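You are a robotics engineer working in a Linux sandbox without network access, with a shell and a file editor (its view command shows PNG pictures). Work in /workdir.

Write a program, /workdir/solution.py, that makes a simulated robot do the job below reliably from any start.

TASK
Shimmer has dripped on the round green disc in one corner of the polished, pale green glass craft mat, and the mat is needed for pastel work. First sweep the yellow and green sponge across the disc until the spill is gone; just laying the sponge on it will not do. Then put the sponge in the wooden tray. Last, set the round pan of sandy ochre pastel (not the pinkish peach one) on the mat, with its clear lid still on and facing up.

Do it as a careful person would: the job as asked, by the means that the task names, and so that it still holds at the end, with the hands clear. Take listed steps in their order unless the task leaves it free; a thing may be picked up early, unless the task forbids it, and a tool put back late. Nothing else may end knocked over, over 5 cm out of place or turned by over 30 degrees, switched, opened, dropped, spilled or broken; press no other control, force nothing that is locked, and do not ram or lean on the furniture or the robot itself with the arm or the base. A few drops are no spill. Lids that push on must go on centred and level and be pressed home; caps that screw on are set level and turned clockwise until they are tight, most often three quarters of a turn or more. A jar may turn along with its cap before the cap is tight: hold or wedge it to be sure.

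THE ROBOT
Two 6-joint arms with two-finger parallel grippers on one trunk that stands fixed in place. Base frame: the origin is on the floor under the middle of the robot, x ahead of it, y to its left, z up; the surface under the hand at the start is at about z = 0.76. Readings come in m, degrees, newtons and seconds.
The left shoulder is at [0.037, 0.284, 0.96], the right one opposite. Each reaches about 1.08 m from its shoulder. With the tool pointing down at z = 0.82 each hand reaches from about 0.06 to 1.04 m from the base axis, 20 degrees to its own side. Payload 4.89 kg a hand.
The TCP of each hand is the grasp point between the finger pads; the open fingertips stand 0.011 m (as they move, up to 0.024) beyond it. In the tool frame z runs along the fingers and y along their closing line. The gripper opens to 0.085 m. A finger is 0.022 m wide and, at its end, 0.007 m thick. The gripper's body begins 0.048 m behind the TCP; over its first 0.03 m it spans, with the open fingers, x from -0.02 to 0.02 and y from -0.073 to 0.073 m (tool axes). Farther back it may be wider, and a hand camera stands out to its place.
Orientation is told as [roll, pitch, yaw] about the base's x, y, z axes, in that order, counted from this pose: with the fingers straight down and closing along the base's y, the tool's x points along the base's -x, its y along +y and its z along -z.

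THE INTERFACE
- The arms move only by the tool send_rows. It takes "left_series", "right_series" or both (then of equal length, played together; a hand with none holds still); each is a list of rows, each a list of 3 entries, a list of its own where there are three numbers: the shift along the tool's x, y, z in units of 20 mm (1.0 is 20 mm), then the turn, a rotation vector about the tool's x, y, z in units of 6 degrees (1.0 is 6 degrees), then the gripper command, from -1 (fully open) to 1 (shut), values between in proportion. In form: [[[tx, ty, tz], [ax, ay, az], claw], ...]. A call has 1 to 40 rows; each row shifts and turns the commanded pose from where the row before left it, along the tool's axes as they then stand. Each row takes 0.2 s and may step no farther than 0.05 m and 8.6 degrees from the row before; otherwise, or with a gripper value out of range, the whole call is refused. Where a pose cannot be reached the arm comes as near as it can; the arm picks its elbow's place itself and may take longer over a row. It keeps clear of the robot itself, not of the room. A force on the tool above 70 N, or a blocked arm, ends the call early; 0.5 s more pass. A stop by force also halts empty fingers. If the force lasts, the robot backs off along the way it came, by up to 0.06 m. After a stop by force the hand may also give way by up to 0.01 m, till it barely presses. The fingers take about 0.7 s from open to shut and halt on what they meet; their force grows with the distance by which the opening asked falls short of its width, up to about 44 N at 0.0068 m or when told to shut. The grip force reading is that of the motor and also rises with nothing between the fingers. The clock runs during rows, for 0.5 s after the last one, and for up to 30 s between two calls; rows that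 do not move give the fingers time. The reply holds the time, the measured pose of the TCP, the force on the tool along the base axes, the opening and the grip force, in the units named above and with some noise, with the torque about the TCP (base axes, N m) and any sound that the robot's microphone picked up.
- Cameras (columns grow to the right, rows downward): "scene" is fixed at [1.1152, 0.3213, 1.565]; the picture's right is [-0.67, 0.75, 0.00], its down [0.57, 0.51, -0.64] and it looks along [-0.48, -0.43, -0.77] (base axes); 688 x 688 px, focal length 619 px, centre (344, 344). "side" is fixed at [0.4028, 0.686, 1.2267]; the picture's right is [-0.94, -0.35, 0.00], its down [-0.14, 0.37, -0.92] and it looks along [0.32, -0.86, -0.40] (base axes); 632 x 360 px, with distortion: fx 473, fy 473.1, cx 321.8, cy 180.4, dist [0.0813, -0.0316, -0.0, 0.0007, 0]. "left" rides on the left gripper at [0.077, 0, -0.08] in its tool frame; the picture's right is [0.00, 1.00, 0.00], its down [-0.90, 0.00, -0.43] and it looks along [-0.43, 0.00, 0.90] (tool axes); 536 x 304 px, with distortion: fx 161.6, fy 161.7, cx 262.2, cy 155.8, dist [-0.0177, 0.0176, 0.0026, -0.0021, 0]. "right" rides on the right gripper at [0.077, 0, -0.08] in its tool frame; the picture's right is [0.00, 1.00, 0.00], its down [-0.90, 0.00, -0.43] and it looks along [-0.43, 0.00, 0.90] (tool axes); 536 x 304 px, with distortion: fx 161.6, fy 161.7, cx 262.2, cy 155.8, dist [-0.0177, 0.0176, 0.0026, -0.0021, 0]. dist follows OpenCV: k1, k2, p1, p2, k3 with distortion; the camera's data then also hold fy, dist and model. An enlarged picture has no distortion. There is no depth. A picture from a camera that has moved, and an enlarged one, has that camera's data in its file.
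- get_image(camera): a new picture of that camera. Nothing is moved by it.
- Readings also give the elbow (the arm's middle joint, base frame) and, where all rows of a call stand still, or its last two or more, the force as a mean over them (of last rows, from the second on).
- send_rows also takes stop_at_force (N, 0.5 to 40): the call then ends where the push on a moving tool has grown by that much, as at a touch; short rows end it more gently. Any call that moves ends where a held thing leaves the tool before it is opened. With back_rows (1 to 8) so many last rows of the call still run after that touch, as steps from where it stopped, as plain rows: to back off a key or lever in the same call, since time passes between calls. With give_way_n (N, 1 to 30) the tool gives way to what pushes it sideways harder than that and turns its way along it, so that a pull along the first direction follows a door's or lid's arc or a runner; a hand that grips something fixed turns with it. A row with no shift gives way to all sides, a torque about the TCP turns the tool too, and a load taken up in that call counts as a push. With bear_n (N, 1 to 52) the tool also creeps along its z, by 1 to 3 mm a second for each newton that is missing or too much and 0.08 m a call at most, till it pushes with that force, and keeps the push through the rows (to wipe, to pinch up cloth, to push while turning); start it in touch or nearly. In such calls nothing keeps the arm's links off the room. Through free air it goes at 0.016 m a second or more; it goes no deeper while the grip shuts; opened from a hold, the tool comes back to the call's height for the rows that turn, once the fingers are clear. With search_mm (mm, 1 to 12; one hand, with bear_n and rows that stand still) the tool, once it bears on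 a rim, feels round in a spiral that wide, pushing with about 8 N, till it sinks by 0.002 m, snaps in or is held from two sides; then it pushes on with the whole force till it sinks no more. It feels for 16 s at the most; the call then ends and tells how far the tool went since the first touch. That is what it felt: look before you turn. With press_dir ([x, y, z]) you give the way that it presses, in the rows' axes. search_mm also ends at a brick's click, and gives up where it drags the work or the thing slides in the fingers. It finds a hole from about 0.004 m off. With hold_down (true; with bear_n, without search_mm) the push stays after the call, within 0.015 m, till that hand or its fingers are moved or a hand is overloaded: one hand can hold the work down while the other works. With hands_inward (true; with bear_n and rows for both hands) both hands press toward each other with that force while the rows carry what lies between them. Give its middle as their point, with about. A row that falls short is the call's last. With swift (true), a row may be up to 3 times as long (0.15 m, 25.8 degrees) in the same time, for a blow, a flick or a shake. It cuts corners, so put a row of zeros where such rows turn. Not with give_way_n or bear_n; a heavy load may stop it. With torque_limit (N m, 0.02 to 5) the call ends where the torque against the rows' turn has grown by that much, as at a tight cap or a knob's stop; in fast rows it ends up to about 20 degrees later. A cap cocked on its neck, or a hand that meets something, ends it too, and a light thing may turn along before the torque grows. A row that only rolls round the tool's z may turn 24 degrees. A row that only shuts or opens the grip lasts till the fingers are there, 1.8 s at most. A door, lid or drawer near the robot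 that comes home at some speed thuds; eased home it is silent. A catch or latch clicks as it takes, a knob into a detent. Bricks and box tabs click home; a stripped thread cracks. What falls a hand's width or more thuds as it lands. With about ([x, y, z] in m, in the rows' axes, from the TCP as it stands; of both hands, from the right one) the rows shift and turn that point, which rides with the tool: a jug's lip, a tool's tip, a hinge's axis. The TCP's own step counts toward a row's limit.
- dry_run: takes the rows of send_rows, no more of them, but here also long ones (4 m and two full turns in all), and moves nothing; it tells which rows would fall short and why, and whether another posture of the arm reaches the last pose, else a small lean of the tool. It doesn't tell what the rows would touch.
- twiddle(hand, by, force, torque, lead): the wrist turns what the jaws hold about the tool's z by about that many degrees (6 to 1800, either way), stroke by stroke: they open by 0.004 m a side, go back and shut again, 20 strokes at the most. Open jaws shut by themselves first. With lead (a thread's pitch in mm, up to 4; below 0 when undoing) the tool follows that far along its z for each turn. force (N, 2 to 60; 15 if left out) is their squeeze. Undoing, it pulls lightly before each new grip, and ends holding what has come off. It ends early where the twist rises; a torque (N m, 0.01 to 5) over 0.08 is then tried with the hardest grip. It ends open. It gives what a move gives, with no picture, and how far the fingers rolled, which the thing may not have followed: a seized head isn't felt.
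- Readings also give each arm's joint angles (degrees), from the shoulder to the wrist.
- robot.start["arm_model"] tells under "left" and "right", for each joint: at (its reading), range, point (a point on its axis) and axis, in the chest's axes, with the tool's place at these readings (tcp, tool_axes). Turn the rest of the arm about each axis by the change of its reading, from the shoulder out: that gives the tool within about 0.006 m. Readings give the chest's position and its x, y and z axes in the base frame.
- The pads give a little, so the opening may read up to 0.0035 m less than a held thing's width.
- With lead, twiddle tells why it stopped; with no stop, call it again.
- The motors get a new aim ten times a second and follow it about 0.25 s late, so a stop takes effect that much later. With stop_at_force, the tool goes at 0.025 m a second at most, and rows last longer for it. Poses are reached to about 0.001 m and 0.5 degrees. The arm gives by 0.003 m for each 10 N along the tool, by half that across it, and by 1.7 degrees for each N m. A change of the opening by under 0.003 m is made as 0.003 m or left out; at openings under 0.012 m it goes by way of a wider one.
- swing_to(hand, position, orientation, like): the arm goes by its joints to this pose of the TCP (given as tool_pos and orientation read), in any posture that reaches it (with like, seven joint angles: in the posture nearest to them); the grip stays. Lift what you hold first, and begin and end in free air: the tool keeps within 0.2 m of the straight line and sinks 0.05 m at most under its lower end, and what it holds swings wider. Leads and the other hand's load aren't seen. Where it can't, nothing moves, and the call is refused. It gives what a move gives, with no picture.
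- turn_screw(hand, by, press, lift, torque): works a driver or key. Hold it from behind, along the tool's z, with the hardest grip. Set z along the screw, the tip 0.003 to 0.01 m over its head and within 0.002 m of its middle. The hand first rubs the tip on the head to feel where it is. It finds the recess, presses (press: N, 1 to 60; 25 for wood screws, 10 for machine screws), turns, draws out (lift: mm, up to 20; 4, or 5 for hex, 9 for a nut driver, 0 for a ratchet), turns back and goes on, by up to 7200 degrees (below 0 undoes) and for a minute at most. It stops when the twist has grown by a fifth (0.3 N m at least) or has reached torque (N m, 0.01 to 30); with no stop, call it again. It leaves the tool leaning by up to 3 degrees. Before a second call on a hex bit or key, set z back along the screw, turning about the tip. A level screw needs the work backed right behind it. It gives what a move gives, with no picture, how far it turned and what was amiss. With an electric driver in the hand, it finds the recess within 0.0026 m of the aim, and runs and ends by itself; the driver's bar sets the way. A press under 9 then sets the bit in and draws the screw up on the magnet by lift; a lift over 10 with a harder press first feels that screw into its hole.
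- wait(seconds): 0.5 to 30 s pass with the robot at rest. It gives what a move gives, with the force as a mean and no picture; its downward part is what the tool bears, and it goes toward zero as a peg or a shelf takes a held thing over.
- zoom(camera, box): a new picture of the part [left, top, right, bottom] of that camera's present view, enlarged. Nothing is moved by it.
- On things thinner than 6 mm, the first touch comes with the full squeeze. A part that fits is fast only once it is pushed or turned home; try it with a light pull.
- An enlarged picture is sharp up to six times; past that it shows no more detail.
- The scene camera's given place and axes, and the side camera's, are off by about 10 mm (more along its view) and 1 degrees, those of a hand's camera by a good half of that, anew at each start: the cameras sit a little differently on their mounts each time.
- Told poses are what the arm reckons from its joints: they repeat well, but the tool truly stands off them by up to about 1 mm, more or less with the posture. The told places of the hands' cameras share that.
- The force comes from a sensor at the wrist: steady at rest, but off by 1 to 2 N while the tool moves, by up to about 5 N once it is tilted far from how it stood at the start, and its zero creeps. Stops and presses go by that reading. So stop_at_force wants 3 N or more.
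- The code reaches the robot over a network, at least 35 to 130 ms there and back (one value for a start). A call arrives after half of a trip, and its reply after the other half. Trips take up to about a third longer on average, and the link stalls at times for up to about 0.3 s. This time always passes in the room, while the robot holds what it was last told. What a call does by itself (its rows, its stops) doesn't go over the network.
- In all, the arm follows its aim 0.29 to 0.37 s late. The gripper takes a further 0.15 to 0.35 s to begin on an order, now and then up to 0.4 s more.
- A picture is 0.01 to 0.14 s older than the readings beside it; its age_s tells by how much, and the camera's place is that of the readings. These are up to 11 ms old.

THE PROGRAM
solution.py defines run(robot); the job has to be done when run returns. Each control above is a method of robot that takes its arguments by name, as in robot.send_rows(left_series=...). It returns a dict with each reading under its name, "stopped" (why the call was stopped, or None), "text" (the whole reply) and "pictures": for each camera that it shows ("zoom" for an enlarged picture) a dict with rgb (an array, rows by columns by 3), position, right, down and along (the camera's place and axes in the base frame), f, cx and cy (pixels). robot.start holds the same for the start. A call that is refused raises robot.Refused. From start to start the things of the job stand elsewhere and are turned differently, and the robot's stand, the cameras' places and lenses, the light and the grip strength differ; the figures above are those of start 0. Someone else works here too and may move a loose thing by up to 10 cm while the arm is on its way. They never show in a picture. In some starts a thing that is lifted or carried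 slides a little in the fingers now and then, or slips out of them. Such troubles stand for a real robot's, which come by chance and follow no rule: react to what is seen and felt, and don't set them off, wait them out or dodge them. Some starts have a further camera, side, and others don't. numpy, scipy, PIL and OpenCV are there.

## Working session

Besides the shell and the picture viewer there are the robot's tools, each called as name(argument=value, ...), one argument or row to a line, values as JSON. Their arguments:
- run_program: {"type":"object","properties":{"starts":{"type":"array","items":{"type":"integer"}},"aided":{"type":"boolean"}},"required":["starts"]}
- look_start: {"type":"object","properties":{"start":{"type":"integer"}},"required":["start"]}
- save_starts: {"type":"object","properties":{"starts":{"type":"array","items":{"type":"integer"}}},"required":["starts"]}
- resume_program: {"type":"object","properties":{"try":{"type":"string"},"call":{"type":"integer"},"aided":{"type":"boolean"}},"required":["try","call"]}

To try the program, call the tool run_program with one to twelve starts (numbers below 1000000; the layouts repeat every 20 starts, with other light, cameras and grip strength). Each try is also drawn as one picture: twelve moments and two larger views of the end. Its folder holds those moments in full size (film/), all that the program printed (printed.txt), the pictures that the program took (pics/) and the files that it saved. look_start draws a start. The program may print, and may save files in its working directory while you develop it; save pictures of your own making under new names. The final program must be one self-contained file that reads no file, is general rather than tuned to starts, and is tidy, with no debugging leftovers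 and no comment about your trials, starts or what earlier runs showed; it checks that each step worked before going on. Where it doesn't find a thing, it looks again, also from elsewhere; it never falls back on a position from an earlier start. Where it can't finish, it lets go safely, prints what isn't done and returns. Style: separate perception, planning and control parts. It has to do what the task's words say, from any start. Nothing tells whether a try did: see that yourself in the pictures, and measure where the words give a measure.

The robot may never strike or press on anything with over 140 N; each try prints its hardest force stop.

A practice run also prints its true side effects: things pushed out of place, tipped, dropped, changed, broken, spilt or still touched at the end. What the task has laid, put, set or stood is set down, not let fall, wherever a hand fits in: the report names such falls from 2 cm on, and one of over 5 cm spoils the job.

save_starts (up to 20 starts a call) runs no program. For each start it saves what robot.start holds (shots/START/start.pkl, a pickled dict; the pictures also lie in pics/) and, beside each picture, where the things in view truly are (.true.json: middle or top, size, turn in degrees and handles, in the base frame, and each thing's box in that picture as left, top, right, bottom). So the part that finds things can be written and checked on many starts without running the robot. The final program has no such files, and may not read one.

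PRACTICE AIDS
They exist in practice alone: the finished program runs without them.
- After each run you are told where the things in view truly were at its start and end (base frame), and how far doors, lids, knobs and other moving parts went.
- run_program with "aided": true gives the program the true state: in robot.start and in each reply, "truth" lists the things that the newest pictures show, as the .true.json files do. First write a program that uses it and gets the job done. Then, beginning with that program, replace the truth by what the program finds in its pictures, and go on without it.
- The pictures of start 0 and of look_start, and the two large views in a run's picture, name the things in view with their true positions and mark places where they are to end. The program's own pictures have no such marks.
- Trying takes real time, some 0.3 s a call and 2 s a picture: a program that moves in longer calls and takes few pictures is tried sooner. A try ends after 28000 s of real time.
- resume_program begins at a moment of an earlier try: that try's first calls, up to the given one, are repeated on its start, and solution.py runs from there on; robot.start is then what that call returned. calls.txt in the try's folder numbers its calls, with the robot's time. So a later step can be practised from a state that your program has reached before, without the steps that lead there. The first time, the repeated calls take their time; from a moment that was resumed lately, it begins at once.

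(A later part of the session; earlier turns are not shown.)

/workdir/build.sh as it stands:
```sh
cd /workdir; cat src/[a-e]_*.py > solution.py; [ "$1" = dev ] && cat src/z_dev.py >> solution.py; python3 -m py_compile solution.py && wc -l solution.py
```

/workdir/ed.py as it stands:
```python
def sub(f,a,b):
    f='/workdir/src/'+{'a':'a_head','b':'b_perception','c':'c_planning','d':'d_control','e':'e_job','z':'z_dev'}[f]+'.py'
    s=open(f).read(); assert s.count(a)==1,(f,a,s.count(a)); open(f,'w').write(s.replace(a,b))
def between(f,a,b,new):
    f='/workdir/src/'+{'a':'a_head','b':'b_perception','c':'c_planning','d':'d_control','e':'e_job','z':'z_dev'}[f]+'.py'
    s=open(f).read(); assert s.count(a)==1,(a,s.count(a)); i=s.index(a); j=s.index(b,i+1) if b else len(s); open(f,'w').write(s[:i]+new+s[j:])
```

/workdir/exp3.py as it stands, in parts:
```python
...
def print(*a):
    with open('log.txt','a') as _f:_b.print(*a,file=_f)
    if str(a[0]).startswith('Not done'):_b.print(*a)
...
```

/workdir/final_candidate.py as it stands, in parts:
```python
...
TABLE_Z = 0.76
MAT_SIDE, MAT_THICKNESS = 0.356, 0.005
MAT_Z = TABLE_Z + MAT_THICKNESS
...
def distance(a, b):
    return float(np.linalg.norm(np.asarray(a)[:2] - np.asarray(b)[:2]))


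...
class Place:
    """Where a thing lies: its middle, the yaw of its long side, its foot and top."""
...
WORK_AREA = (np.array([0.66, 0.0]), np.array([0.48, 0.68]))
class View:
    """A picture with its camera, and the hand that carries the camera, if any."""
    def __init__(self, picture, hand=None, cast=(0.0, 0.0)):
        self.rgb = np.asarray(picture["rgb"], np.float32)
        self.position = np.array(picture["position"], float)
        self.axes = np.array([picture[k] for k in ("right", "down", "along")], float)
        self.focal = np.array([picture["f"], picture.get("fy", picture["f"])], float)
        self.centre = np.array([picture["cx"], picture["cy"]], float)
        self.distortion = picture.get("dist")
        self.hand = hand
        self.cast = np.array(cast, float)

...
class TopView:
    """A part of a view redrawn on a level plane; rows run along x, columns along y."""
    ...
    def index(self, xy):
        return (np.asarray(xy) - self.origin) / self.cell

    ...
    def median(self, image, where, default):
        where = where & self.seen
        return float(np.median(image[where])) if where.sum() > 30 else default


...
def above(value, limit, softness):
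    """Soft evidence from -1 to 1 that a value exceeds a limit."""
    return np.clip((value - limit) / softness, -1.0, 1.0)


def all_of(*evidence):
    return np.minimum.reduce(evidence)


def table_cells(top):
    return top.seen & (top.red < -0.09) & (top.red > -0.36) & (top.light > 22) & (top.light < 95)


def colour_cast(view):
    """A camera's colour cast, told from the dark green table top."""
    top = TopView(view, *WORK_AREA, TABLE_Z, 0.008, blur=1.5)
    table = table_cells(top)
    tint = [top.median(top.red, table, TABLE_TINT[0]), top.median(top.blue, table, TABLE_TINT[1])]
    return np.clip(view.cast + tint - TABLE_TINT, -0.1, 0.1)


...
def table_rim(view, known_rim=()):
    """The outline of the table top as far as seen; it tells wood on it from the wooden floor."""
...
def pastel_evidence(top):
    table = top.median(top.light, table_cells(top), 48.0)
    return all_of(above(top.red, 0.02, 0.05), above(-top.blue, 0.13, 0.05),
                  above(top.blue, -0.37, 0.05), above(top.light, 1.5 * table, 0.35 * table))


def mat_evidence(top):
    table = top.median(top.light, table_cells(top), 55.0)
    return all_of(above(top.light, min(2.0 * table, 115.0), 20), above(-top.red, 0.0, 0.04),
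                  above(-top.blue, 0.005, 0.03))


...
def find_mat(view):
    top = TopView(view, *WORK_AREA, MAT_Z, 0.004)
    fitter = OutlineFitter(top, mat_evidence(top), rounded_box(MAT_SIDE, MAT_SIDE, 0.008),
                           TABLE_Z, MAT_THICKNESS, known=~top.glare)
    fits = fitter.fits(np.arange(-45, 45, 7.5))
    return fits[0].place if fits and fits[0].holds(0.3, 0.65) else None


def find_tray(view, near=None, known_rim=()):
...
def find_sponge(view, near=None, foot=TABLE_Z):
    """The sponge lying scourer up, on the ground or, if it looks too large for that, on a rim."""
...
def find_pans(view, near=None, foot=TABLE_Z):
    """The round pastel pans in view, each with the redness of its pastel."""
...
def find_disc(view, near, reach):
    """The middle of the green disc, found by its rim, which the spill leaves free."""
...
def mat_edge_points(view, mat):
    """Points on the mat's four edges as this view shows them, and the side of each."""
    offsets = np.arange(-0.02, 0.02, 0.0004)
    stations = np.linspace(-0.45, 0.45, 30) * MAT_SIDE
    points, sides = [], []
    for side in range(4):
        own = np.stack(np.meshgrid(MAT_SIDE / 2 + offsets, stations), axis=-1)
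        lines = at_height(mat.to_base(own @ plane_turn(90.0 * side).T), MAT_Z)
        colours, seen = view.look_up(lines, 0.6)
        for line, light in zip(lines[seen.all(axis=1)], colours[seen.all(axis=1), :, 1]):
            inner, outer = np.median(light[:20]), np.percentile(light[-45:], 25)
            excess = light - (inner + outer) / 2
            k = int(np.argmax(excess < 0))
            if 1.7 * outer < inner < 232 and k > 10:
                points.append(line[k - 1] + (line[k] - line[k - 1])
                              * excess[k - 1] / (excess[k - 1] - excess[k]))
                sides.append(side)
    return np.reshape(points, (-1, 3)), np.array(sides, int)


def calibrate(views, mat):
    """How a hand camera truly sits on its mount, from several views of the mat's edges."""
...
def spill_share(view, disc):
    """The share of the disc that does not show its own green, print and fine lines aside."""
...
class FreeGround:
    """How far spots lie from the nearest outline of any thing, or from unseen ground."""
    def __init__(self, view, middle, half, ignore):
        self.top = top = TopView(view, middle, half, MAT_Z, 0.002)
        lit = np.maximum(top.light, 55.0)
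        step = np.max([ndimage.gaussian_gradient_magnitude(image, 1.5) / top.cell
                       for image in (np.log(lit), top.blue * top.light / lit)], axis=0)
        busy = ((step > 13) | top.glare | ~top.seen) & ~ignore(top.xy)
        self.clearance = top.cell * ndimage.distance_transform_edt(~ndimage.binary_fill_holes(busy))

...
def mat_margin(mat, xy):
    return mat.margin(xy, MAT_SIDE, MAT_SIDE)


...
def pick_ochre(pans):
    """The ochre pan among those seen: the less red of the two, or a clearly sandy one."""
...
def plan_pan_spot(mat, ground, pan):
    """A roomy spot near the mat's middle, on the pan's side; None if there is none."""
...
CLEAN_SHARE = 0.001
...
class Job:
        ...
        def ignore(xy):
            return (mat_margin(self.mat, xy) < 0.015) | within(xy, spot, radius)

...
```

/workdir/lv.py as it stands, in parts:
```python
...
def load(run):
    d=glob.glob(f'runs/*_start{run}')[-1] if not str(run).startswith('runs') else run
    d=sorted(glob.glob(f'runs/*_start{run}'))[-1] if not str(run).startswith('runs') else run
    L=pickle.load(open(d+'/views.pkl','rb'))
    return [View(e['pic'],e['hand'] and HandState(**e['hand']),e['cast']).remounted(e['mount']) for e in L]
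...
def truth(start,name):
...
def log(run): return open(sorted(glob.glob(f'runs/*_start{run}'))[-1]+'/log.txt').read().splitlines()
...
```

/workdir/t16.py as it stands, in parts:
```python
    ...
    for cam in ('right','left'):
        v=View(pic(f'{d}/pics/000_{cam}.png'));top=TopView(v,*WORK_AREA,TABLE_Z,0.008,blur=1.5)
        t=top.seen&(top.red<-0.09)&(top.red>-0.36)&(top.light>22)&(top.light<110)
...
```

View /workdir/v/a.png

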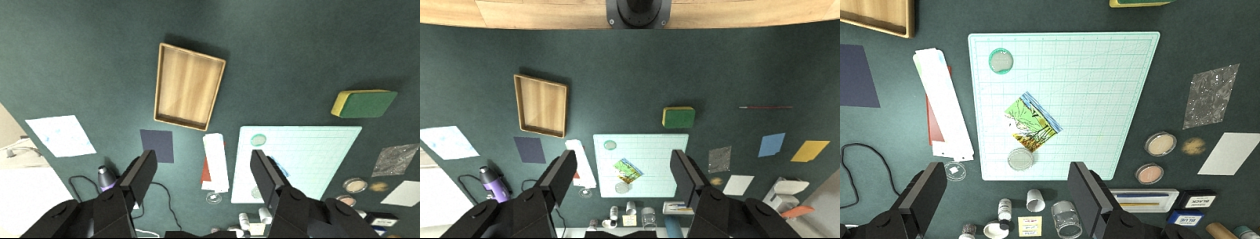

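```bash
cd /workdir && cat > t17.py <<'EOF'
from lv import *
from multiprocessing import Pool
from copy import copy
import re
def gain(v,g):
    v=copy(v);v.rgb=np.clip(v.rgb*g,0,255);return v
def work(a):
    d,level=a;V=load(d);L=open(d+'/log.txt').read()
    K=pickle.load(open(d+'/views.pkl','rb'));s=int(d.split('start')[1]);bad=[]
    mat=truth(s,'glass craft mat');mat=Place(mat.xy,0.0,TABLE_Z,MAT_Z);ochre=mat.xy+[0.061,0.26]
    idx=lambda n:[int(k) for k in re.findall(r'\s'+n+r' .* view (\d+)',L)]
    def lev(v):
        top=TopView(v,mat.xy,0.12,MAT_Z,0.004);return np.median(top.light[top.seen])
    cr,cl=idx('calibrate');gr,gl=level/lev(V[cr]),level/lev(V[cl])
    W=[gain(v,gl if e['name']=='left' else gr if e['name']=='right' else 1) for v,e in zip(V,K)]
    for v,w,e in zip(V,W,K):
        if e['name'] in('left','right'):
            c=cl if e['name']=='left' else cr
            w.cast=colour_cast(View(dict(K[c]['pic'],rgb=W[c].rgb),W[c].hand))
    for k in idx('find_mat'):
        r=find_mat(W[k])
        if r is None or distance(r.xy,mat.xy)>0.03: bad.append('mat%s'%('-' if r is None else '!'))
    for c in (cr,cl):
        a,b=(calibrate([X[k] for k in (c-2,c-1,c)],mat)[0] for X in (V,W))
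        if np.abs(a-b)[:3].max()>0.004: bad.append('cal')
    for k in idx('find_sponge'):
        if find_sponge(W[k],None if k==0 else find_sponge(V[k]).xy) is None: bad.append('sponge')
    rim=table_rim(W[0])
    for k in idx('find_tray'):
        ref=find_tray(V[k]) if k==0 else ref2
        ref2=ref;r=find_tray(W[k]) if k==0 else find_tray(W[k],ref.xy,rim)
        if r is None or distance(r.xy,ref.xy)>0.025: bad.append('tray')
    disc=mat.xy+[-0.1285,-0.118]
    for n,k in enumerate(idx('spill_share')):
        q=find_disc(W[k],disc,0.012)
        if q is None: bad.append('disc')
        elif (spill_share(W[k],q)<CLEAN_SHARE)!=(n==1): bad.append('spill%d'%n)
    P=idx('find_pans')
    for n,k in enumerate(P[:-1]):
        r=pick_ochre(find_pans(W[k],None if n==0 else ochre))
        if r is None: bad.append('pan%d-'%n)
        elif distance(r.xy,ochre)>0.02: bad.append('PEACH')
    if pick_ochre(find_pans(W[P[-1]],mat.xy+[-0.018,0.072],MAT_Z)) is None: bad.append('panend')
    k=idx('plan_pan_spot')[0]
    g=FreeGround(W[k],mat.xy,0.75*MAT_SIDE,lambda xy:mat_margin(mat,xy)<0.015);sp=plan_pan_spot(mat,g,Place(ochre))
    if sp is None or distance(sp,mat.xy+[-0.018,0.072])>0.04: bad.append('spot%s'%(None if sp is None else ((sp-mat.xy)*1000).round().astype(int).tolist()))
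    return (round(lev(V[cr])),round(lev(V[cl]))),bad
from collections import Counter
runs=sorted(glob.glob('runs/013*'))
for level in (95,115,240,270,300):
    with Pool(8) as P: R=P.map(work,[(d,level) for d in runs])
    if level==95: print([r[0] for r in R])
    print(level,dict(Counter(sum((r[1] for r in R),[]))))
EOF
python3 t17.py 2>&1 | tail -12
```

```text
[(167, 166), (140, 157), (131, 146), (161, 146), (165, 158), (150, 152), (166, 167), (163, 150), (150, 164), (161, 165), (172, 167), (151, 130)]
95 {'mat-': 12, 'pan0-': 12, 'pan1-': 9, 'panend': 12, 'tray': 1}
115 {'pan0-': 5, 'mat-': 5, 'panend': 5}
240 {'mat-': 6, 'mat!': 1, 'cal': 6, 'pan0-': 1, 'pan1-': 1, 'spot[-108, 113]': 1}
270 {'mat-': 17, 'cal': 16, 'mat!': 1, 'pan0-': 1, 'pan1-': 1, 'spotNone': 1}
300 {'mat-': 36, 'cal': 17, 'tray': 5, 'panend': 3, 'spot[-83, 108]': 1, 'spotNone': 6, 'mat!': 3, 'spot[-103, 103]': 1, 'spot[-113, 123]': 1, 'pan0-': 1, 'pan1-': 1, 'pan3-': 1}
```

```bash
cd /workdir; cat > t18.py <<'EOF'
from lv import *
from PIL import Image
def pic(f):
    j=json.load(open(f[:-4]+'.json'));j['rgb']=np.array(Image.open(f).convert('RGB'));return j
R=[]
for d in sorted(glob.glob('runs/0*')):
    s=int(d.split('start')[1])
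    if s<30: continue
    mat=truth(s,'glass craft mat')
    for cam in ('right','left','scene'):
        v=View(pic(f'{d}/pics/000_{cam}.png'));top=TopView(v,*WORK_AREA,TABLE_Z,0.008,blur=1.5)
        t=top.seen&(top.red<-0.09)&(top.red>-0.36)&(top.light>15)&(top.light<110)
        if cam=='scene': o=v
        else:
            c=[f for f in sorted(glob.glob(f'{d}/pics/*_{cam}.json'))[1:] if abs(json.load(open(f))['position'][2]-1.115)<0.015]
            o=View(pic(c[0][:-5]+'.png'))
        m=TopView(o,mat.xy,0.12,MAT_Z,0.004);m=np.median((m.light*np.exp(m.red))[m.seen])/0.87
        R.append((('right','left','scene').index(cam),s,m,*np.percentile(top.light[t],[15,30,50])))
R=np.array(R)
for c in range(3):
    Q=R[R[:,0]==c];print(c,'mat',np.percentile(Q[:,2],[0,5,25,50,75,95,100]).round())
    for k in (3,4,5): print('   table',np.percentile(Q[:,k],[0,50,100]).round(),'ratio',np.percentile(Q[:,2]/Q[:,k],[0,5,50,95,100]).round(2))
EOF
python3 t18.py 2>&1 | tail -14
```

```text
0 mat [130. 138. 151. 158. 166. 192. 237.]
   table [32. 44. 75.] ratio [2.89 3.03 3.68 4.3  4.86]
   table [36. 51. 78.] ratio [2.5  2.67 3.13 3.75 4.21]
   table [50. 64. 82.] ratio [2.04 2.14 2.49 2.94 3.05]
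1 mat [126. 136. 147. 161. 169. 182. 186.]
   table [27. 40. 58.] ratio [2.81 3.04 4.11 4.79 5.46]
   table [31. 46. 63.] ratio [2.58 2.73 3.59 4.22 4.78]
   table [38. 53. 94.] ratio [1.98 2.31 3.04 3.56 3.87]
2 mat [127. 138. 154. 163. 174. 192. 201.]
   table [30. 41. 54.] ratio [3.29 3.33 4.02 4.45 4.59]
   table [34. 48. 59.] ratio [2.83 2.97 3.5  3.98 4.09]
   table [38. 55. 71.] ratio [2.56 2.65 2.94 3.54 3.62]
```

```bash
cd /workdir && cp -r src src_016 && python3 - <<'EOF'
from ed import *
sub('b','''    table = top.median(top.light, table_cells(top), 48.0)
    return all_of(above(top.red, 0.02, 0.05), above(-top.blue, 0.13, 0.05),
''','''    table = min(top.median(top.light, table_cells(top), 48.0), 50.0)
    return all_of(above(top.red, 0.02, 0.05), above(-top.blue, 0.13, 0.05),
''')
sub('b','''    return all_of(above(top.light, min(2.0 * table, 115.0), 20), above(-top.red, 0.0, 0.04),
                  above(-top.blue, 0.005, 0.03))
''','''    burnt_out = above(top.light, 240, 8)
    return all_of(above(top.light, min(1.8 * table, 100.0), 20), above(-top.red, 0.0, 0.04),
                  np.maximum(above(-top.blue, 0.005, 0.03), burnt_out))
''')
sub('b','''        for line, light in zip(lines[seen.all(axis=1)], colours[seen.all(axis=1), :, 1]):
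''','''        for line, light in zip(lines[seen.all(axis=1)], colours[seen.all(axis=1), :, 0]):
''')
sub('b','''1.7 * outer < inner < 232''','''1.7 * outer < inner < 245''')
sub('b','''busy = ((step > 13) | top.glare | ~top.seen) & ~ignore(top.xy)''','''busy = ((step > 13) | ~top.seen) & ~ignore(top.xy)''')
EOF
bash build.sh; sed -i 's/for level in (95,115,240,270,300)/for level in (95,115,160,240,270,300)/; s/    if level==95.*//' t17.py; python3 t17.py 2>&1 | tail -8; python3 t15.py; cat > t19.py <<'EOF'
from lv import *
import re
from multiprocessing import Pool
def work(d):
    V=load(d);L=open(d+'/log.txt').read();o=[]
    mat=truth(int(d.split('start')[1]),'glass craft mat');mat=Place(mat.xy,0.0,TABLE_Z,MAT_Z)
    for m in re.finditer(r'calibrate \[\[(.*?)\] \((\S+) (\S+) .* view (\d+)',L):
        c=int(m[4]);new,mm=calibrate([V[k] for k in (c-2,c-1,c)],find_mat(V[c]) or mat);old=np.array(eval(m[1]))
        o.append((np.abs(new-old)[:3].max(),distance(mm.xy,mat.xy),distance([float(m[2]),float(m[3])],mat.xy)))
    return o
with Pool(8) as P: R=np.array(sum(P.map(work,sorted(glob.glob('runs/013*')+glob.glob('runs/015*'))),[]))
print('mount change, mat error new, old (mm; median,max)',(np.percentile(R,[50,100],axis=0)*1000).round(1).T.tolist())
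EOF
python3 t19.py
```

```text
1186 solution.py
95 {'mat-': 11, 'pan0-': 12, 'pan1-': 9, 'panend': 12, 'tray': 1, 'mat!': 2}
115 {'pan0-': 5, 'mat-': 2, 'panend': 2, 'mat!': 1}
160 {'mat!': 1, 'pan1-': 1}
240 {'mat-': 9, 'pan0-': 1, 'pan1-': 1}
270 {'mat-': 27, 'cal': 3, 'mat!': 1, 'pan0-': 1, 'pan1-': 1}
300 {'mat-': 38, 'tray': 5, 'panend': 3, 'cal': 7, 'pan0-': 1, 'pan1-': 1, 'pan3-': 1}
find_tray 36 0 [0.0001 0.0006 0.0017]
find_mat 48 0 [0.0008 0.0038 0.1014]
pan 60 1 [0.0007 0.0024 0.0035]
[('find_mat', '013_start5561', '0', 0.1013715715258326), ('pan', '013_start912340', '18', None)]
mount change, mat error new, old (mm; median,max) [[0.1, 0.4], [1.1, 2.9], [1.2, 3.0]]
```

```bash
cd /workdir && python3 - <<'EOF'
from ed import *
sub('b','''    burnt_out = above(top.light, 240, 8)
    return all_of(above(top.light, min(1.8 * table, 100.0), 20), above(-top.red, 0.0, 0.04),
                  np.maximum(above(-top.blue, 0.005, 0.03), burnt_out))
''','''    return all_of(above(top.light, min(2.0 * table, 115.0), 20), above(-top.red, 0.0, 0.04),
                  above(-top.blue, 0.005, 0.03))
''')
sub('b','table_cells(top), 48.0), 50.0)','table_cells(top), 42.0), 42.0)')
EOF
bash build.sh; python3 t17.py 2>&1 | tail -8; python3 t15.py; diff -r src_016 src | grep '^[<>]'
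```

```text
1185 solution.py
95 {'mat-': 12, 'pan0-': 12, 'pan1-': 9, 'tray': 1, 'panend': 2}
115 {'mat-': 5, 'pan0-': 1}
160 {'pan1-': 1}
240 {'mat-': 6, 'mat!': 1, 'pan0-': 1, 'pan1-': 1}
270 {'mat-': 17, 'cal': 3, 'mat!': 1, 'pan0-': 1, 'pan1-': 1}
300 {'mat-': 36, 'tray': 5, 'panend': 3, 'cal': 7, 'mat!': 3, 'pan0-': 1, 'pan1-': 1, 'pan3-': 1}
find_tray 36 0 [0.0001 0.0006 0.0017]
find_mat 48 0 [0.0002 0.0036 0.0053]
pan 60 1 [0.0007 0.0024 0.0035]
[('pan', '013_start912340', '18', None)]
<     table = top.median(top.light, table_cells(top), 48.0)
>     table = min(top.median(top.light, table_cells(top), 42.0), 42.0)
<         for line, light in zip(lines[seen.all(axis=1)], colours[seen.all(axis=1), :, 1]):
>         for line, light in zip(lines[seen.all(axis=1)], colours[seen.all(axis=1), :, 0]):
<             if 1.7 * outer < inner < 232 and k > 10:
>             if 1.7 * outer < inner < 245 and k > 10:
<         busy = ((step > 13) | top.glare | ~top.seen) & ~ignore(top.xy)
>         busy = ((step > 13) | ~top.seen) & ~ignore(top.xy)
```

```bash
cd /workdir && cat > t20.py <<'EOF'
from lv import *
from PIL import Image
from multiprocessing import Pool
from copy import copy
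import re
new=S.pastel_evidence
def old(top):
    table = top.median(top.light, table_cells(top), 48.0)
    return all_of(above(top.red, 0.02, 0.05), above(-top.blue, 0.13, 0.05),above(top.blue, -0.37, 0.05), above(top.light, 1.5 * table, 0.35 * table))
def pic(f):
    j=json.load(open(f[:-4]+'.json'));j['rgb']=np.array(Image.open(f).convert('RGB'));return j
def work(d):
    s=int(d.split('start')[1]);mat=truth(s,'glass craft mat');T=[mat.xy+[0.061,0.26],mat.xy+[0.152,0.266]]
    V=load(d);L=open(d+'/log.txt').read();ks=[int(k) for k in re.findall(r'find_pans .* view (\d+)',L)][:-1]
    items=[('hand',V[k],None if n==0 else T[0]) for n,k in enumerate(ks)]
    for f in glob.glob(d+'/pics/000_s*.png'):
        p=pic(f);items.append(('fixed',View(p,None,colour_cast(View(p))),None))
    o=[]
    for kind,v,near in items:
        for g in (1.0,1.4):
            w=copy(v);w.rgb=np.clip(v.rgb*g,0,255)
            for name,f in (('old',old),('new',new)):
                S.pastel_evidence=f;P=S.find_pans(w,near);r=pick_ochre(P)
                o.append((kind,g,name,'none' if r is None else 'ok' if distance(r.xy,T[0])<0.04 else 'WRONG %s'%((r.xy-mat.xy)*100).round().astype(int).tolist()))
    return o
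from collections import Counter
runs=[d for d in sorted(glob.glob('runs/0*')) if glob.glob(d+'/views.pkl') and int(d.split('start')[1])>=30]
with Pool(8) as P: C=Counter(sum(P.map(work,runs),[]))
for k in sorted(C):print(k,C[k])
EOF
python3 t20.py 2>&1 | tail -30
```

```text
multiprocessing.pool.RemoteTraceback: 
"""
Traceback (most recent call last):
  File "/workdir/t20.py", line 14, in work
    V=load(d);L=open(d+'/log.txt').read();ks=[int(k) for k in re.findall(r'find_pans .* view (\d+)',L)][:-1]
                ~~~~^^^^^^^^^^^^^^
FileNotFoundError: [Errno 2] No such file or directory: 'runs/005_start30/log.txt'
"""

The above exception was the direct cause of the following exception:

Traceback (most recent call last):
  File "/workdir/t20.py", line 28, in <module>
    with Pool(8) as P: C=Counter(sum(P.map(work,runs),[]))
                                     ~~~~~^^^^^^^^^^^
FileNotFoundError: [Errno 2] No such file or directory: 'runs/005_start30/log.txt'
```

```bash
cd /workdir && sed -i "s#if glob.glob(d+'/views.pkl') and int#if glob.glob(d+'/views.pkl') and glob.glob(d+'/log.txt') and int#" t20.py && python3 t20.py 2>&1 | tail -30
```

```text
('fixed', 1.4, 'new', 'WRONG [15, 28]') 1
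('fixed', 1.4, 'new', 'WRONG [16, 26]') 1
('fixed', 1.4, 'new', 'WRONG [17, 25]') 2
('fixed', 1.4, 'new', 'WRONG [17, 31]') 1
('fixed', 1.4, 'new', 'WRONG [9, 23]') 1
('fixed', 1.4, 'new', 'none') 15
('fixed', 1.4, 'new', 'ok') 38
('fixed', 1.4, 'old', 'WRONG [10, 28]') 1
('fixed', 1.4, 'old', 'WRONG [11, 30]') 1
('fixed', 1.4, 'old', 'WRONG [14, 27]') 2
('fixed', 1.4, 'old', 'WRONG [15, 24]') 1
('fixed', 1.4, 'old', 'WRONG [15, 25]') 1
('fixed', 1.4, 'old', 'WRONG [15, 26]') 1
('fixed', 1.4, 'old', 'WRONG [15, 27]') 1
('fixed', 1.4, 'old', 'WRONG [15, 28]') 1
('fixed', 1.4, 'old', 'WRONG [16, 33]') 1
('fixed', 1.4, 'old', 'WRONG [17, 25]') 2
('fixed', 1.4, 'old', 'WRONG [17, 28]') 1
('fixed', 1.4, 'old', 'WRONG [17, 31]') 2
('fixed', 1.4, 'old', 'WRONG [9, 23]') 1
('fixed', 1.4, 'old', 'none') 9
('fixed', 1.4, 'old', 'ok') 43
('hand', 1.0, 'new', 'none') 2
('hand', 1.0, 'new', 'ok') 135
('hand', 1.0, 'old', 'none') 2
('hand', 1.0, 'old', 'ok') 135
('hand', 1.4, 'new', 'none') 1
('hand', 1.4, 'new', 'ok') 136
('hand', 1.4, 'old', 'none') 2
('hand', 1.4, 'old', 'ok') 135
```

```bash
cd /workdir && bash build.sh && awk 'length>100{print FNR": "length}' solution.py; cp solution.py final_candidate2.py
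```

```text
1185 solution.py
```

run_program(
  starts=[3379,52000,7741,860102,1263,99984,4505,310046,24689,71314],
)

```text
start 3379: the program ran to its end; ended at 98 s after 67 calls; force stops 0; side effects: none; picture: runs/017_start3379/film.png
truly, at the start (base frame, m): sponge middle [0.493, -0.09, 0.776]; wooden drying tray top [0.398, -0.401, 0.765], turned 11.0 degrees; ochre pastel pan middle [0.851, 0.177, 0.767], turned -4.0 degrees; glass craft mat middle [0.79, -0.083, 0.762], turned -90.0 degrees; navy card middle [0.69, -0.52, 0.76], turned -4.0 degrees; wooden drying tray middle [0.398, -0.401, 0.771], turned 11.0 degrees; fine red paintbrush middle [0.51, 0.32, 0.762], turned -90.0 degrees; red rubber stamp strip middle [0.777, -0.344, 0.762], turned -99.0 degrees; empty cellophane sleeve middle [0.742, 0.249, 0.76], its own corners [[0.669, 0.274, 0.76], [0.689, 0.192, 0.761], [0.815, 0.224, 0.762], [0.795, 0.306, 0.762]], 100% lying open; cloud stencil pack middle [0.772, -0.324, 0.764], turned -81.0 degrees; ochre pastel lid middle [0.851, 0.177, 0.772], turned -4.0 degrees; blue card offcut middle [0.665, 0.42, 0.76], turned 14.0 degrees
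truly, at the end (base frame, m): sponge middle [0.398, -0.404, 0.781]; wooden drying tray top [0.398, -0.401, 0.765], turned 11.0 degrees; ochre pastel pan middle [0.772, -0.011, 0.772], turned -4.0 degrees; glass craft mat middle [0.79, -0.083, 0.762], turned -90.0 degrees; wooden drying tray middle [0.398, -0.401, 0.771], turned 11.0 degrees; navy card middle [0.69, -0.52, 0.76], turned -4.0 degrees; yellow card offcut middle [0.69, 0.56, 0.76], turned 0.0 degrees; blue card offcut middle [0.665, 0.42, 0.76], turned 14.0 degrees; fine red paintbrush middle [0.51, 0.32, 0.762], turned -90.0 degrees; red rubber stamp strip middle [0.777, -0.344, 0.762], turned -99.0 degrees; cloud stencil pack middle [0.772, -0.324, 0.764], turned -81.0 degrees
Done: finding the things.
Done: wiping the spill off the disc.
Done: putting the sponge in the tray.
Done: setting the ochre pan on the mat.

start 52000: the program ran to its end; ended at 100 s after 67 calls; force stops 0; side effects: none; picture: runs/017_start52000/film.png
truly, at the start (base frame, m): sponge middle [0.603, 0.069, 0.776]; wooden drying tray top [0.536, -0.431, 0.765], turned -127.0 degrees; ochre pastel pan middle [0.901, 0.227, 0.767], turned -4.0 degrees; glass craft mat middle [0.84, -0.033, 0.762], turned -90.0 degrees; red rubber stamp strip middle [0.827, -0.294, 0.762], turned -99.0 degrees; navy card middle [0.74, -0.47, 0.76], turned -4.0 degrees; cloud stencil pack middle [0.822, -0.274, 0.764], turned -81.0 degrees; fine red paintbrush middle [0.56, 0.37, 0.762], turned -90.0 degrees; wooden drying tray middle [0.536, -0.431, 0.771], turned -127.0 degrees; empty cellophane sleeve middle [0.792, 0.299, 0.76], its own corners [[0.719, 0.324, 0.76], [0.739, 0.242, 0.761], [0.865, 0.273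, 0.762], [0.845, 0.356, 0.762]], 100% lying open; landscape card middle [0.848, -0.088, 0.767], turned -136.0 degrees; small glaze swatch middle [0.983, -0.286, 0.763], turned -62.0 degrees; clear pot lid middle [0.985, -0.283, 0.765], turned 136.0 degrees; blue card offcut middle [0.715, 0.47, 0.76], turned 14.0 degrees; clear shimmer pot middle [0.942, -0.108, 0.775], turned -90.0 degrees; ochre pastel lid middle [0.901, 0.227, 0.772], turned -4.0 degrees
truly, at the end (base frame, m): sponge middle [0.537, -0.43, 0.781]; wooden drying tray top [0.536, -0.431, 0.765], turned -127.0 degrees; ochre pastel pan middle [0.823, 0.04, 0.772], turned 0.0 degrees; glass craft mat middle [0.84, -0.033, 0.762], turned -90.0 degrees; wooden drying tray middle [0.536, -0.431, 0.771], turned -127.0 degrees; fine red paintbrush middle [0.56, 0.37, 0.762], turned -90.0 degrees; navy card middle [0.74, -0.47, 0.76], turned -4.0 degrees; blue card offcut middle [0.715, 0.47, 0.76], turned 14.0 degrees; yellow card offcut middle [0.74, 0.61, 0.76], turned 0.0 degrees; blue wiping cloth middle [0.7, -0.75, 0.761], its own corners [[0.625, -0.688, 0.761], [0.639, -0.823, 0.761], [0.773, -0.81, 0.761], [0.758, -0.676, 0.761]], 100% lying open
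truly, parts that move: heat tool switch slides from 0 (shut) to 12 (open) mm: 0 at the start, 0 to 0 on the way, 0 at the end
Done: finding the things.
Done: wiping the spill off the disc.
Done: putting the sponge in the tray.
Done: setting the ochre pan on the mat.

start 7741: the program ran to its end; ended at 102 s after 67 calls; force stops 0; side effects: none; picture: runs/017_start7741/film.png
truly, at the start (base frame, m): sponge middle [0.458, 0.215, 0.776]; wooden drying tray top [0.39, -0.319, 0.765], turned -36.0 degrees; ochre pastel pan middle [0.851, 0.277, 0.767], turned -4.0 degrees; glass craft mat middle [0.79, 0.017, 0.762], turned -90.0 degrees; empty cellophane sleeve middle [0.742, 0.349, 0.76], its own corners [[0.669, 0.374, 0.76], [0.689, 0.292, 0.761], [0.815, 0.323, 0.762], [0.795, 0.406, 0.762]], 100% lying open; ochre pastel lid middle [0.851, 0.277, 0.772], turned -4.0 degrees; navy card middle [0.69, -0.42, 0.76], turned -4.0 degrees; blue card offcut middle [0.665, 0.52, 0.76], turned 14.0 degrees; red rubber stamp strip middle [0.777, -0.244, 0.762], turned -99.0 degrees; fine red paintbrush middle [0.51, 0.42, 0.762], turned -90.0 degrees; cloud stencil pack middle [0.772, -0.224, 0.764], turned -81.0 degrees; blank card middle [0.89, 0.475, 0.76], turned -2.0 degrees; wooden drying tray middle [0.39, -0.319, 0.771], turned -36.0 degrees; peach pastel lid middle [0.942, 0.283, 0.772], turned 13.0 degrees; peach pastel pan middle [0.942, 0.283, 0.767], turned 13.0 degrees; yellow card offcut middle [0.69, 0.66, 0.76], turned 0.0 degrees
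truly, at the end (base frame, m): sponge middle [0.386, -0.319, 0.781]; wooden drying tray top [0.39, -0.319, 0.765], turned -36.0 degrees; ochre pastel pan middle [0.771, 0.09, 0.772], turned -4.0 degrees; glass craft mat middle [0.79, 0.017, 0.762], turned -90.0 degrees; wooden drying tray middle [0.39, -0.319, 0.771], turned -36.0 degrees; fine red paintbrush middle [0.51, 0.42, 0.762], turned -90.0 degrees; blue card offcut middle [0.665, 0.52, 0.76], turned 14.0 degrees; navy card middle [0.69, -0.42, 0.76], turned -4.0 degrees; yellow card offcut middle [0.69, 0.66, 0.76], turned 0.0 degrees; blue wiping cloth middle [0.65, -0.7, 0.761], its own corners [[0.575, -0.638, 0.761], [0.589, -0.773, 0.761], [0.723, -0.76, 0.761], [0.708, -0.626, 0.761]], 100% lying open; empty cellophane sleeve middle [0.742, 0.349, 0.76], its own corners [[0.669, 0.374, 0.76], [0.689, 0.292, 0.761], [0.815, 0.323, 0.762], [0.795, 0.406, 0.762]], 100% lying open; red rubber stamp strip middle [0.777, -0.244, 0.762], turned -99.0 degrees
Done: finding the things.
Done: wiping the spill off the disc.
Done: putting the sponge in the tray.
Done: setting the ochre pan on the mat.

start 860102: the program ran to its end; ended at 105 s after 67 calls; force stops 0; side effects: none; picture: runs/017_start860102/film.png
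truly, at the start (base frame, m): sponge middle [0.452, 0.128, 0.776]; wooden drying tray top [0.483, -0.299, 0.765], turned 103.0 degrees; ochre pastel pan middle [0.901, 0.177, 0.767], turned -4.0 degrees; glass craft mat middle [0.84, -0.083, 0.762], turned -90.0 degrees; fine red paintbrush middle [0.56, 0.32, 0.762], turned -90.0 degrees; red rubber stamp strip middle [0.827, -0.344, 0.762], turned -99.0 degrees; cloud stencil pack middle [0.822, -0.324, 0.764], turned -81.0 degrees; navy card middle [0.74, -0.52, 0.76], turned -4.0 degrees; wooden drying tray middle [0.483, -0.299, 0.771], turned 103.0 degrees; empty cellophane sleeve middle [0.792, 0.249, 0.76], its own corners [[0.719, 0.274, 0.76], [0.739, 0.192, 0.761], [0.865, 0.223, 0.762], [0.845, 0.306, 0.762]], 100% lying open; blue card offcut middle [0.715, 0.42, 0.76], turned 14.0 degrees; landscape card middle [0.848, -0.138, 0.767], turned -136.0 degrees; ochre pastel lid middle [0.901, 0.177, 0.772], turned -4.0 degrees; small glaze swatch middle [0.983, -0.336, 0.763], turned -62.0 degrees; clear pot lid middle [0.985, -0.333, 0.765], turned 136.0 degrees; clear shimmer pot middle [0.942, -0.158, 0.775], turned -90.0 degrees
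truly, at the end (base frame, m): sponge middle [0.485, -0.299, 0.781]; wooden drying tray top [0.483, -0.299, 0.765], turned 103.0 degrees; ochre pastel pan middle [0.823, -0.011, 0.772], turned -4.0 degrees; glass craft mat middle [0.84, -0.083, 0.762], turned -90.0 degrees; wooden drying tray middle [0.483, -0.299, 0.771], turned 103.0 degrees; fine red paintbrush middle [0.56, 0.32, 0.762], turned -90.0 degrees; navy card middle [0.74, -0.52, 0.76], turned -4.0 degrees; yellow card offcut middle [0.74, 0.56, 0.76], turned 0.0 degrees; blue card offcut middle [0.715, 0.42, 0.76], turned 14.0 degrees; red rubber stamp strip middle [0.827, -0.344, 0.762], turned -99.0 degrees
Done: finding the things.
Done: wiping the spill off the disc.
Done: putting the sponge in the tray.
Done: setting the ochre pan on the mat.

start 1263: the program ran to its end; ended at 101 s after 68 calls; force stops 0; side effects: none; picture: runs/017_start1263/film.png
truly, at the start (base frame, m): sponge middle [0.356, -0.037, 0.776]; wooden drying tray top [0.383, -0.285, 0.765], turned 162.0 degrees; ochre pastel pan middle [0.851, 0.227, 0.767], turned -4.0 degrees; glass craft mat middle [0.79, -0.033, 0.762], turned -90.0 degrees; navy card middle [0.69, -0.47, 0.76], turned -4.0 degrees; empty cellophane sleeve middle [0.742, 0.299, 0.76], its own corners [[0.669, 0.324, 0.76], [0.689, 0.242, 0.761], [0.815, 0.274, 0.762], [0.795, 0.356, 0.762]], 100% lying open; red rubber stamp strip middle [0.777, -0.294, 0.762], turned -99.0 degrees; fine red paintbrush middle [0.51, 0.37, 0.762], turned -90.0 degrees; cloud stencil pack middle [0.772, -0.274, 0.764], turned -81.0 degrees; wooden drying tray middle [0.383, -0.285, 0.771], turned 162.0 degrees; ochre pastel lid middle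 [0.851, 0.227, 0.772], turned -4.0 degrees; blue card offcut middle [0.665, 0.47, 0.76], turned 14.0 degrees; peach pastel lid middle [0.942, 0.233, 0.772], turned 13.0 degrees; peach pastel pan middle [0.942, 0.233, 0.767], turned 13.0 degrees; small glaze swatch middle [0.934, -0.286, 0.763], turned -62.0 degrees; landscape card middle [0.798, -0.088, 0.767], turned -136.0 degrees
truly, at the end (base frame, m): sponge middle [0.38, -0.286, 0.781]; wooden drying tray top [0.383, -0.285, 0.765], turned 162.0 degrees; ochre pastel pan middle [0.756, 0.032, 0.772], turned -3.0 degrees; glass craft mat middle [0.79, -0.033, 0.762], turned -90.0 degrees; wooden drying tray middle [0.383, -0.285, 0.771], turned 162.0 degrees; fine red paintbrush middle [0.51, 0.37, 0.762], turned -90.0 degrees; navy card middle [0.69, -0.47, 0.76], turned -4.0 degrees; blue card offcut middle [0.665, 0.47, 0.76], turned 14.0 degrees; yellow card offcut middle [0.69, 0.61, 0.76], turned 0.0 degrees; blue wiping cloth middle [0.65, -0.75, 0.761], its own corners [[0.575, -0.688, 0.761], [0.589, -0.823, 0.761], [0.723, -0.81, 0.761], [0.709, -0.675, 0.761]], 100% lying open; red rubber stamp strip middle [0.777, -0.294, 0.762], turned -99.0 degrees; cloud stencil pack middle [0.772, -0.274, 0.764], turned -81.0 degrees
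Done: finding the things.
Done: wiping the spill off the disc.
Done: putting the sponge in the tray.
Done: setting the ochre pan on the mat.

start 99984: the program ran to its end; ended at 102 s after 67 calls; force stops 0; side effects: none; picture: runs/017_start99984/film.png
truly, at the start (base frame, m): sponge middle [0.3, -0.07, 0.776]; wooden drying tray top [0.461, -0.033, 0.765], turned -79.0 degrees; ochre pastel pan middle [0.801, 0.177, 0.767], turned -4.0 degrees; glass craft mat middle [0.74, -0.083, 0.762], turned -90.0 degrees; cloud stencil pack middle [0.722, -0.324, 0.764], turned -81.0 degrees; red rubber stamp strip middle [0.727, -0.344, 0.762], turned -99.0 degrees; landscape card middle [0.748, -0.138, 0.767], turned -136.0 degrees; clear shimmer pot middle [0.842, -0.158, 0.775], turned -90.0 degrees; clear pot lid middle [0.885, -0.333, 0.765], turned 136.0 degrees; small glaze swatch middle [0.883, -0.336, 0.763], turned -62.0 degrees; navy card middle [0.64, -0.52, 0.76], turned -4.0 degrees; wooden drying tray middle [0.461, -0.033, 0.771], turned -79.0 degrees; empty cellophane sleeve middle [0.692, 0.249, 0.76], its own corners [[0.619, 0.274, 0.76], [0.639, 0.192, 0.761], [0.765, 0.223, 0.762], [0.745, 0.306, 0.762]], 100% lying open; fine red paintbrush middle [0.46, 0.32, 0.762], turned -90.0 degrees; shimmer bottle cap middle [1.01, -0.2, 0.83], turned -80.0 degrees; ochre pastel lid middle [0.801, 0.177, 0.772], turned -4.0 degrees
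truly, at the end (base frame, m): sponge middle [0.46, -0.031, 0.781]; wooden drying tray top [0.461, -0.033, 0.765], turned -79.0 degrees; ochre pastel pan middle [0.72, -0.011, 0.772], turned -4.0 degrees; glass craft mat middle [0.74, -0.083, 0.762], turned -90.0 degrees; navy card middle [0.64, -0.52, 0.76], turned -4.0 degrees; yellow card offcut middle [0.64, 0.56, 0.76], turned 0.0 degrees; blue card offcut middle [0.615, 0.42, 0.76], turned 14.0 degrees; fine red paintbrush middle [0.46, 0.32, 0.762], turned -90.0 degrees; red rubber stamp strip middle [0.727, -0.344, 0.762], turned -99.0 degrees; cloud stencil pack middle [0.722, -0.324, 0.764], turned -81.0 degrees; blue wiping cloth middle [0.6, -0.8, 0.761], its own corners [[0.525, -0.738, 0.761], [0.539, -0.873, 0.761], [0.673, -0.86, 0.761], [0.658, -0.726, 0.761]], 100% lying open
Done: finding the things.
Done: wiping the spill off the disc.
Done: putting the sponge in the tray.
Done: setting the ochre pan on the mat.

start 4505: the program ran to its end; ended at 102 s after 67 calls; force stops 0; side effects: none; picture: runs/017_start4505/film.png
truly, at the start (base frame, m): sponge middle [0.37, -0.038, 0.776]; wooden drying tray top [0.359, -0.206, 0.765], turned 18.0 degrees; ochre pastel pan middle [0.801, 0.177, 0.767], turned -4.0 degrees; glass craft mat middle [0.74, -0.083, 0.762], turned -90.0 degrees; red rubber stamp strip middle [0.727, -0.344, 0.762], turned -99.0 degrees; cloud stencil pack middle [0.722, -0.324, 0.764], turned -81.0 degrees; empty cellophane sleeve middle [0.692, 0.249, 0.76], its own corners [[0.619, 0.274, 0.76], [0.639, 0.192, 0.761], [0.765, 0.223, 0.762], [0.745, 0.306, 0.762]], 100% lying open; navy card middle [0.64, -0.52, 0.76], turned -4.0 degrees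; ochre pastel lid middle [0.801, 0.177, 0.772], turned -4.0 degrees; fine red paintbrush middle [0.46, 0.32, 0.762], turned -90.0 degrees; small glaze swatch middle [0.883, -0.336, 0.763], turned -62.0 degrees; clear pot lid middle [0.885, -0.333, 0.765], turned 136.0 degrees; peach pastel lid middle [0.892, 0.183, 0.772], turned 13.0 degrees; blue card offcut middle [0.615, 0.42, 0.76], turned 14.0 degrees; landscape card middle [0.748, -0.138, 0.767], turned -136.0 degrees; peach pastel pan middle [0.892, 0.183, 0.767], turned 13.0 degrees
truly, at the end (base frame, m): sponge middle [0.358, -0.207, 0.781]; wooden drying tray top [0.359, -0.206, 0.765], turned 18.0 degrees; ochre pastel pan middle [0.718, -0.016, 0.772], turned -4.0 degrees; glass craft mat middle [0.74, -0.083, 0.762], turned -90.0 degrees; navy card middle [0.64, -0.52, 0.76], turned -4.0 degrees; yellow card offcut middle [0.64, 0.56, 0.76], turned 0.0 degrees; blue card offcut middle [0.615, 0.42, 0.76], turned 14.0 degrees; fine red paintbrush middle [0.46, 0.32, 0.762], turned -90.0 degrees; wooden drying tray middle [0.359, -0.206, 0.771], turned 18.0 degrees; red rubber stamp strip middle [0.727, -0.344, 0.762], turned -99.0 degrees; cloud stencil pack middle [0.722, -0.324, 0.764], turned -81.0 degrees; blue wiping cloth middle [0.6, -0.8, 0.761], its own corners [[0.525, -0.738, 0.761], [0.539, -0.873, 0.761], [0.673, -0.86, 0.761], [0.658, -0.726, 0.761]], 100% lying open
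truly, parts that move: heat tool switch slides from 0 (shut) to 12 (open) mm: 0 at the start, 0 to 0 on the way, 0 at the end
Done: finding the things.
Done: wiping the spill off the disc.
Done: putting the sponge in the tray.
Done: setting the ochre pan on the mat.

start 310046: the program ran to its end; ended at 98 s after 67 calls; force stops 0; side effects: none; picture: runs/017_start310046/film.png
truly, at the start (base frame, m): sponge middle [0.612, -0.056, 0.776]; wooden drying tray top [0.453, -0.213, 0.765], turned -177.0 degrees; ochre pastel pan middle [0.901, 0.177, 0.767], turned -4.0 degrees; glass craft mat middle [0.84, -0.083, 0.762], turned -90.0 degrees; fine red paintbrush middle [0.56, 0.32, 0.762], turned -90.0 degrees; empty cellophane sleeve middle [0.792, 0.249, 0.76], its own corners [[0.719, 0.274, 0.76], [0.739, 0.192, 0.761], [0.865, 0.223, 0.762], [0.845, 0.306, 0.762]], 100% lying open; wooden drying tray middle [0.453, -0.213, 0.771], turned -177.0 degrees; navy card middle [0.74, -0.52, 0.76], turned -4.0 degrees; blue card offcut middle [0.715, 0.42, 0.76], turned 14.0 degrees; red rubber stamp strip middle [0.827, -0.344, 0.762], turned -99.0 degrees; cloud stencil pack middle [0.822, -0.324, 0.764], turned -81.0 degrees; ochre pastel lid middle [0.901, 0.177, 0.772], turned -4.0 degrees
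truly, at the end (base frame, m): sponge middle [0.453, -0.215, 0.781]; wooden drying tray top [0.453, -0.213, 0.765], turned -177.0 degrees; ochre pastel pan middle [0.821, -0.014, 0.772], turned -3.0 degrees; glass craft mat middle [0.84, -0.083, 0.762], turned -90.0 degrees; wooden drying tray middle [0.453, -0.213, 0.771], turned -177.0 degrees; fine red paintbrush middle [0.56, 0.32, 0.762], turned -90.0 degrees; navy card middle [0.74, -0.52, 0.76], turned -4.0 degrees; yellow card offcut middle [0.74, 0.56, 0.76], turned 0.0 degrees; blue card offcut middle [0.715, 0.42, 0.76], turned 14.0 degrees; red rubber stamp strip middle [0.827, -0.344, 0.762], turned -99.0 degrees
Done: finding the things.
Done: wiping the spill off the disc.
Done: putting the sponge in the tray.
Done: setting the ochre pan on the mat.

start 24689: the program ran to its end; ended at 100 s after 67 calls; force stops 0; side effects: none; picture: runs/017_start24689/film.png
truly, at the start (base frame, m): sponge middle [0.541, 0.087, 0.776]; wooden drying tray top [0.51, -0.362, 0.765], turned -14.0 degrees; ochre pastel pan middle [0.851, 0.227, 0.767], turned -4.0 degrees; glass craft mat middle [0.79, -0.033, 0.762], turned -90.0 degrees; empty cellophane sleeve middle [0.742, 0.299, 0.76], its own corners [[0.669, 0.324, 0.76], [0.689, 0.242, 0.761], [0.815, 0.273, 0.762], [0.795, 0.356, 0.762]], 100% lying open; navy card middle [0.69, -0.47, 0.76], turned -4.0 degrees; red rubber stamp strip middle [0.777, -0.294, 0.762], turned -99.0 degrees; cloud stencil pack middle [0.772, -0.274, 0.764], turned -81.0 degrees; wooden drying tray middle [0.51, -0.362, 0.771], turned -14.0 degrees; ochre pastel lid middle [0.851, 0.227, 0.772], turned -4.0 degrees; fine red paintbrush middle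 [0.51, 0.37, 0.762], turned -90.0 degrees; blue card offcut middle [0.665, 0.47, 0.76], turned 14.0 degrees; peach pastel lid middle [0.942, 0.233, 0.772], turned 13.0 degrees; small glaze swatch middle [0.933, -0.286, 0.763], turned -62.0 degrees; peach pastel pan middle [0.942, 0.233, 0.767], turned 13.0 degrees; clear pot lid middle [0.935, -0.283, 0.765], turned 136.0 degrees
truly, at the end (base frame, m): sponge middle [0.509, -0.362, 0.781]; wooden drying tray top [0.51, -0.362, 0.765], turned -14.0 degrees; ochre pastel pan middle [0.767, 0.036, 0.772], turned -4.0 degrees; glass craft mat middle [0.79, -0.033, 0.762], turned -90.0 degrees; wooden drying tray middle [0.51, -0.362, 0.771], turned -14.0 degrees; fine red paintbrush middle [0.51, 0.37, 0.762], turned -90.0 degrees; navy card middle [0.69, -0.47, 0.76], turned -4.0 degrees; blue card offcut middle [0.665, 0.47, 0.76], turned 14.0 degrees; yellow card offcut middle [0.69, 0.61, 0.76], turned 0.0 degrees; blue wiping cloth middle [0.65, -0.75, 0.761], its own corners [[0.575, -0.688, 0.761], [0.589, -0.823, 0.761], [0.723, -0.81, 0.761], [0.708, -0.676, 0.761]], 100% lying open; red rubber stamp strip middle [0.777, -0.294, 0.762], turned -99.0 degrees; cloud stencil pack middle [0.772, -0.274, 0.764], turned -81.0 degrees
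truly, parts that move: heat tool switch slides from 0 (shut) to 12 (open) mm: 0 at the start, 0 to 0 on the way, 0 at the end
Done: finding the things.
Done: wiping the spill off the disc.
Done: putting the sponge in the tray.
Done: setting the ochre pan on the mat.

start 71314: the program ran to its end; ended at 98 s after 67 calls; force stops 0; side effects: none; picture: runs/017_start71314/film.png
truly, at the start (base frame, m): sponge middle [0.304, 0.043, 0.776]; wooden drying tray top [0.372, -0.158, 0.765], turned -52.0 degrees; ochre pastel pan middle [0.801, 0.227, 0.767], turned -4.0 degrees; glass craft mat middle [0.74, -0.033, 0.762], turned -90.0 degrees; red rubber stamp strip middle [0.727, -0.294, 0.762], turned -99.0 degrees; cloud stencil pack middle [0.722, -0.274, 0.764], turned -81.0 degrees; fine red paintbrush middle [0.46, 0.37, 0.762], turned -90.0 degrees; landscape card middle [0.748, -0.088, 0.767], turned -136.0 degrees; empty cellophane sleeve middle [0.692, 0.299, 0.76], its own corners [[0.619, 0.324, 0.76], [0.639, 0.242, 0.761], [0.765, 0.273, 0.762], [0.745, 0.356, 0.762]], 100% lying open; navy card middle [0.64, -0.47, 0.76], turned -4.0 degrees; small glaze swatch middle [0.883, -0.286, 0.763], turned -62.0 degrees; clear pot lid middle [0.885, -0.283, 0.765], turned 136.0 degrees; clear shimmer pot middle [0.842, -0.108, 0.775], turned -90.0 degrees; ochre pastel lid middle [0.801, 0.227, 0.772], turned -4.0 degrees; blue card offcut middle [0.615, 0.47, 0.76], turned 14.0 degrees; wooden drying tray middle [0.372, -0.158, 0.771], turned -52.0 degrees
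truly, at the end (base frame, m): sponge middle [0.372, -0.158, 0.781]; wooden drying tray top [0.372, -0.158, 0.765], turned -52.0 degrees; ochre pastel pan middle [0.721, 0.039, 0.772], turned -4.0 degrees; glass craft mat middle [0.74, -0.033, 0.762], turned -90.0 degrees; navy card middle [0.64, -0.47, 0.76], turned -4.0 degrees; blue card offcut middle [0.615, 0.47, 0.76], turned 14.0 degrees; yellow card offcut middle [0.64, 0.61, 0.76], turned 0.0 degrees; fine red paintbrush middle [0.46, 0.37, 0.762], turned -90.0 degrees; red rubber stamp strip middle [0.727, -0.294, 0.762], turned -99.0 degrees; wooden drying tray middle [0.372, -0.158, 0.771], turned -52.0 degrees; blue wiping cloth middle [0.6, -0.75, 0.761], its own corners [[0.525, -0.688, 0.761], [0.539, -0.823, 0.761], [0.673, -0.81, 0.761], [0.658, -0.676, 0.761]], 100% lying open; cloud stencil pack middle [0.722, -0.274, 0.764], turned -81.0 degrees; empty cellophane sleeve middle [0.692, 0.299, 0.76], its own corners [[0.619, 0.324, 0.76], [0.639, 0.242, 0.761], [0.765, 0.273, 0.762], [0.745, 0.356, 0.762]], 100% lying open; heat tool switch middle [0.822, -0.65, 0.819], slid to 0.0 (shut 0.0, open 0.012)
truly, parts that move: heat tool switch slides from 0 (shut) to 12 (open) mm: 0 at the start, 0 to 0 on the way, 0 at the end
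Done: finding the things.
Done: wiping the spill off the disc.
Done: putting the sponge in the tray.
Done: setting the ochre pan on the mat.
```

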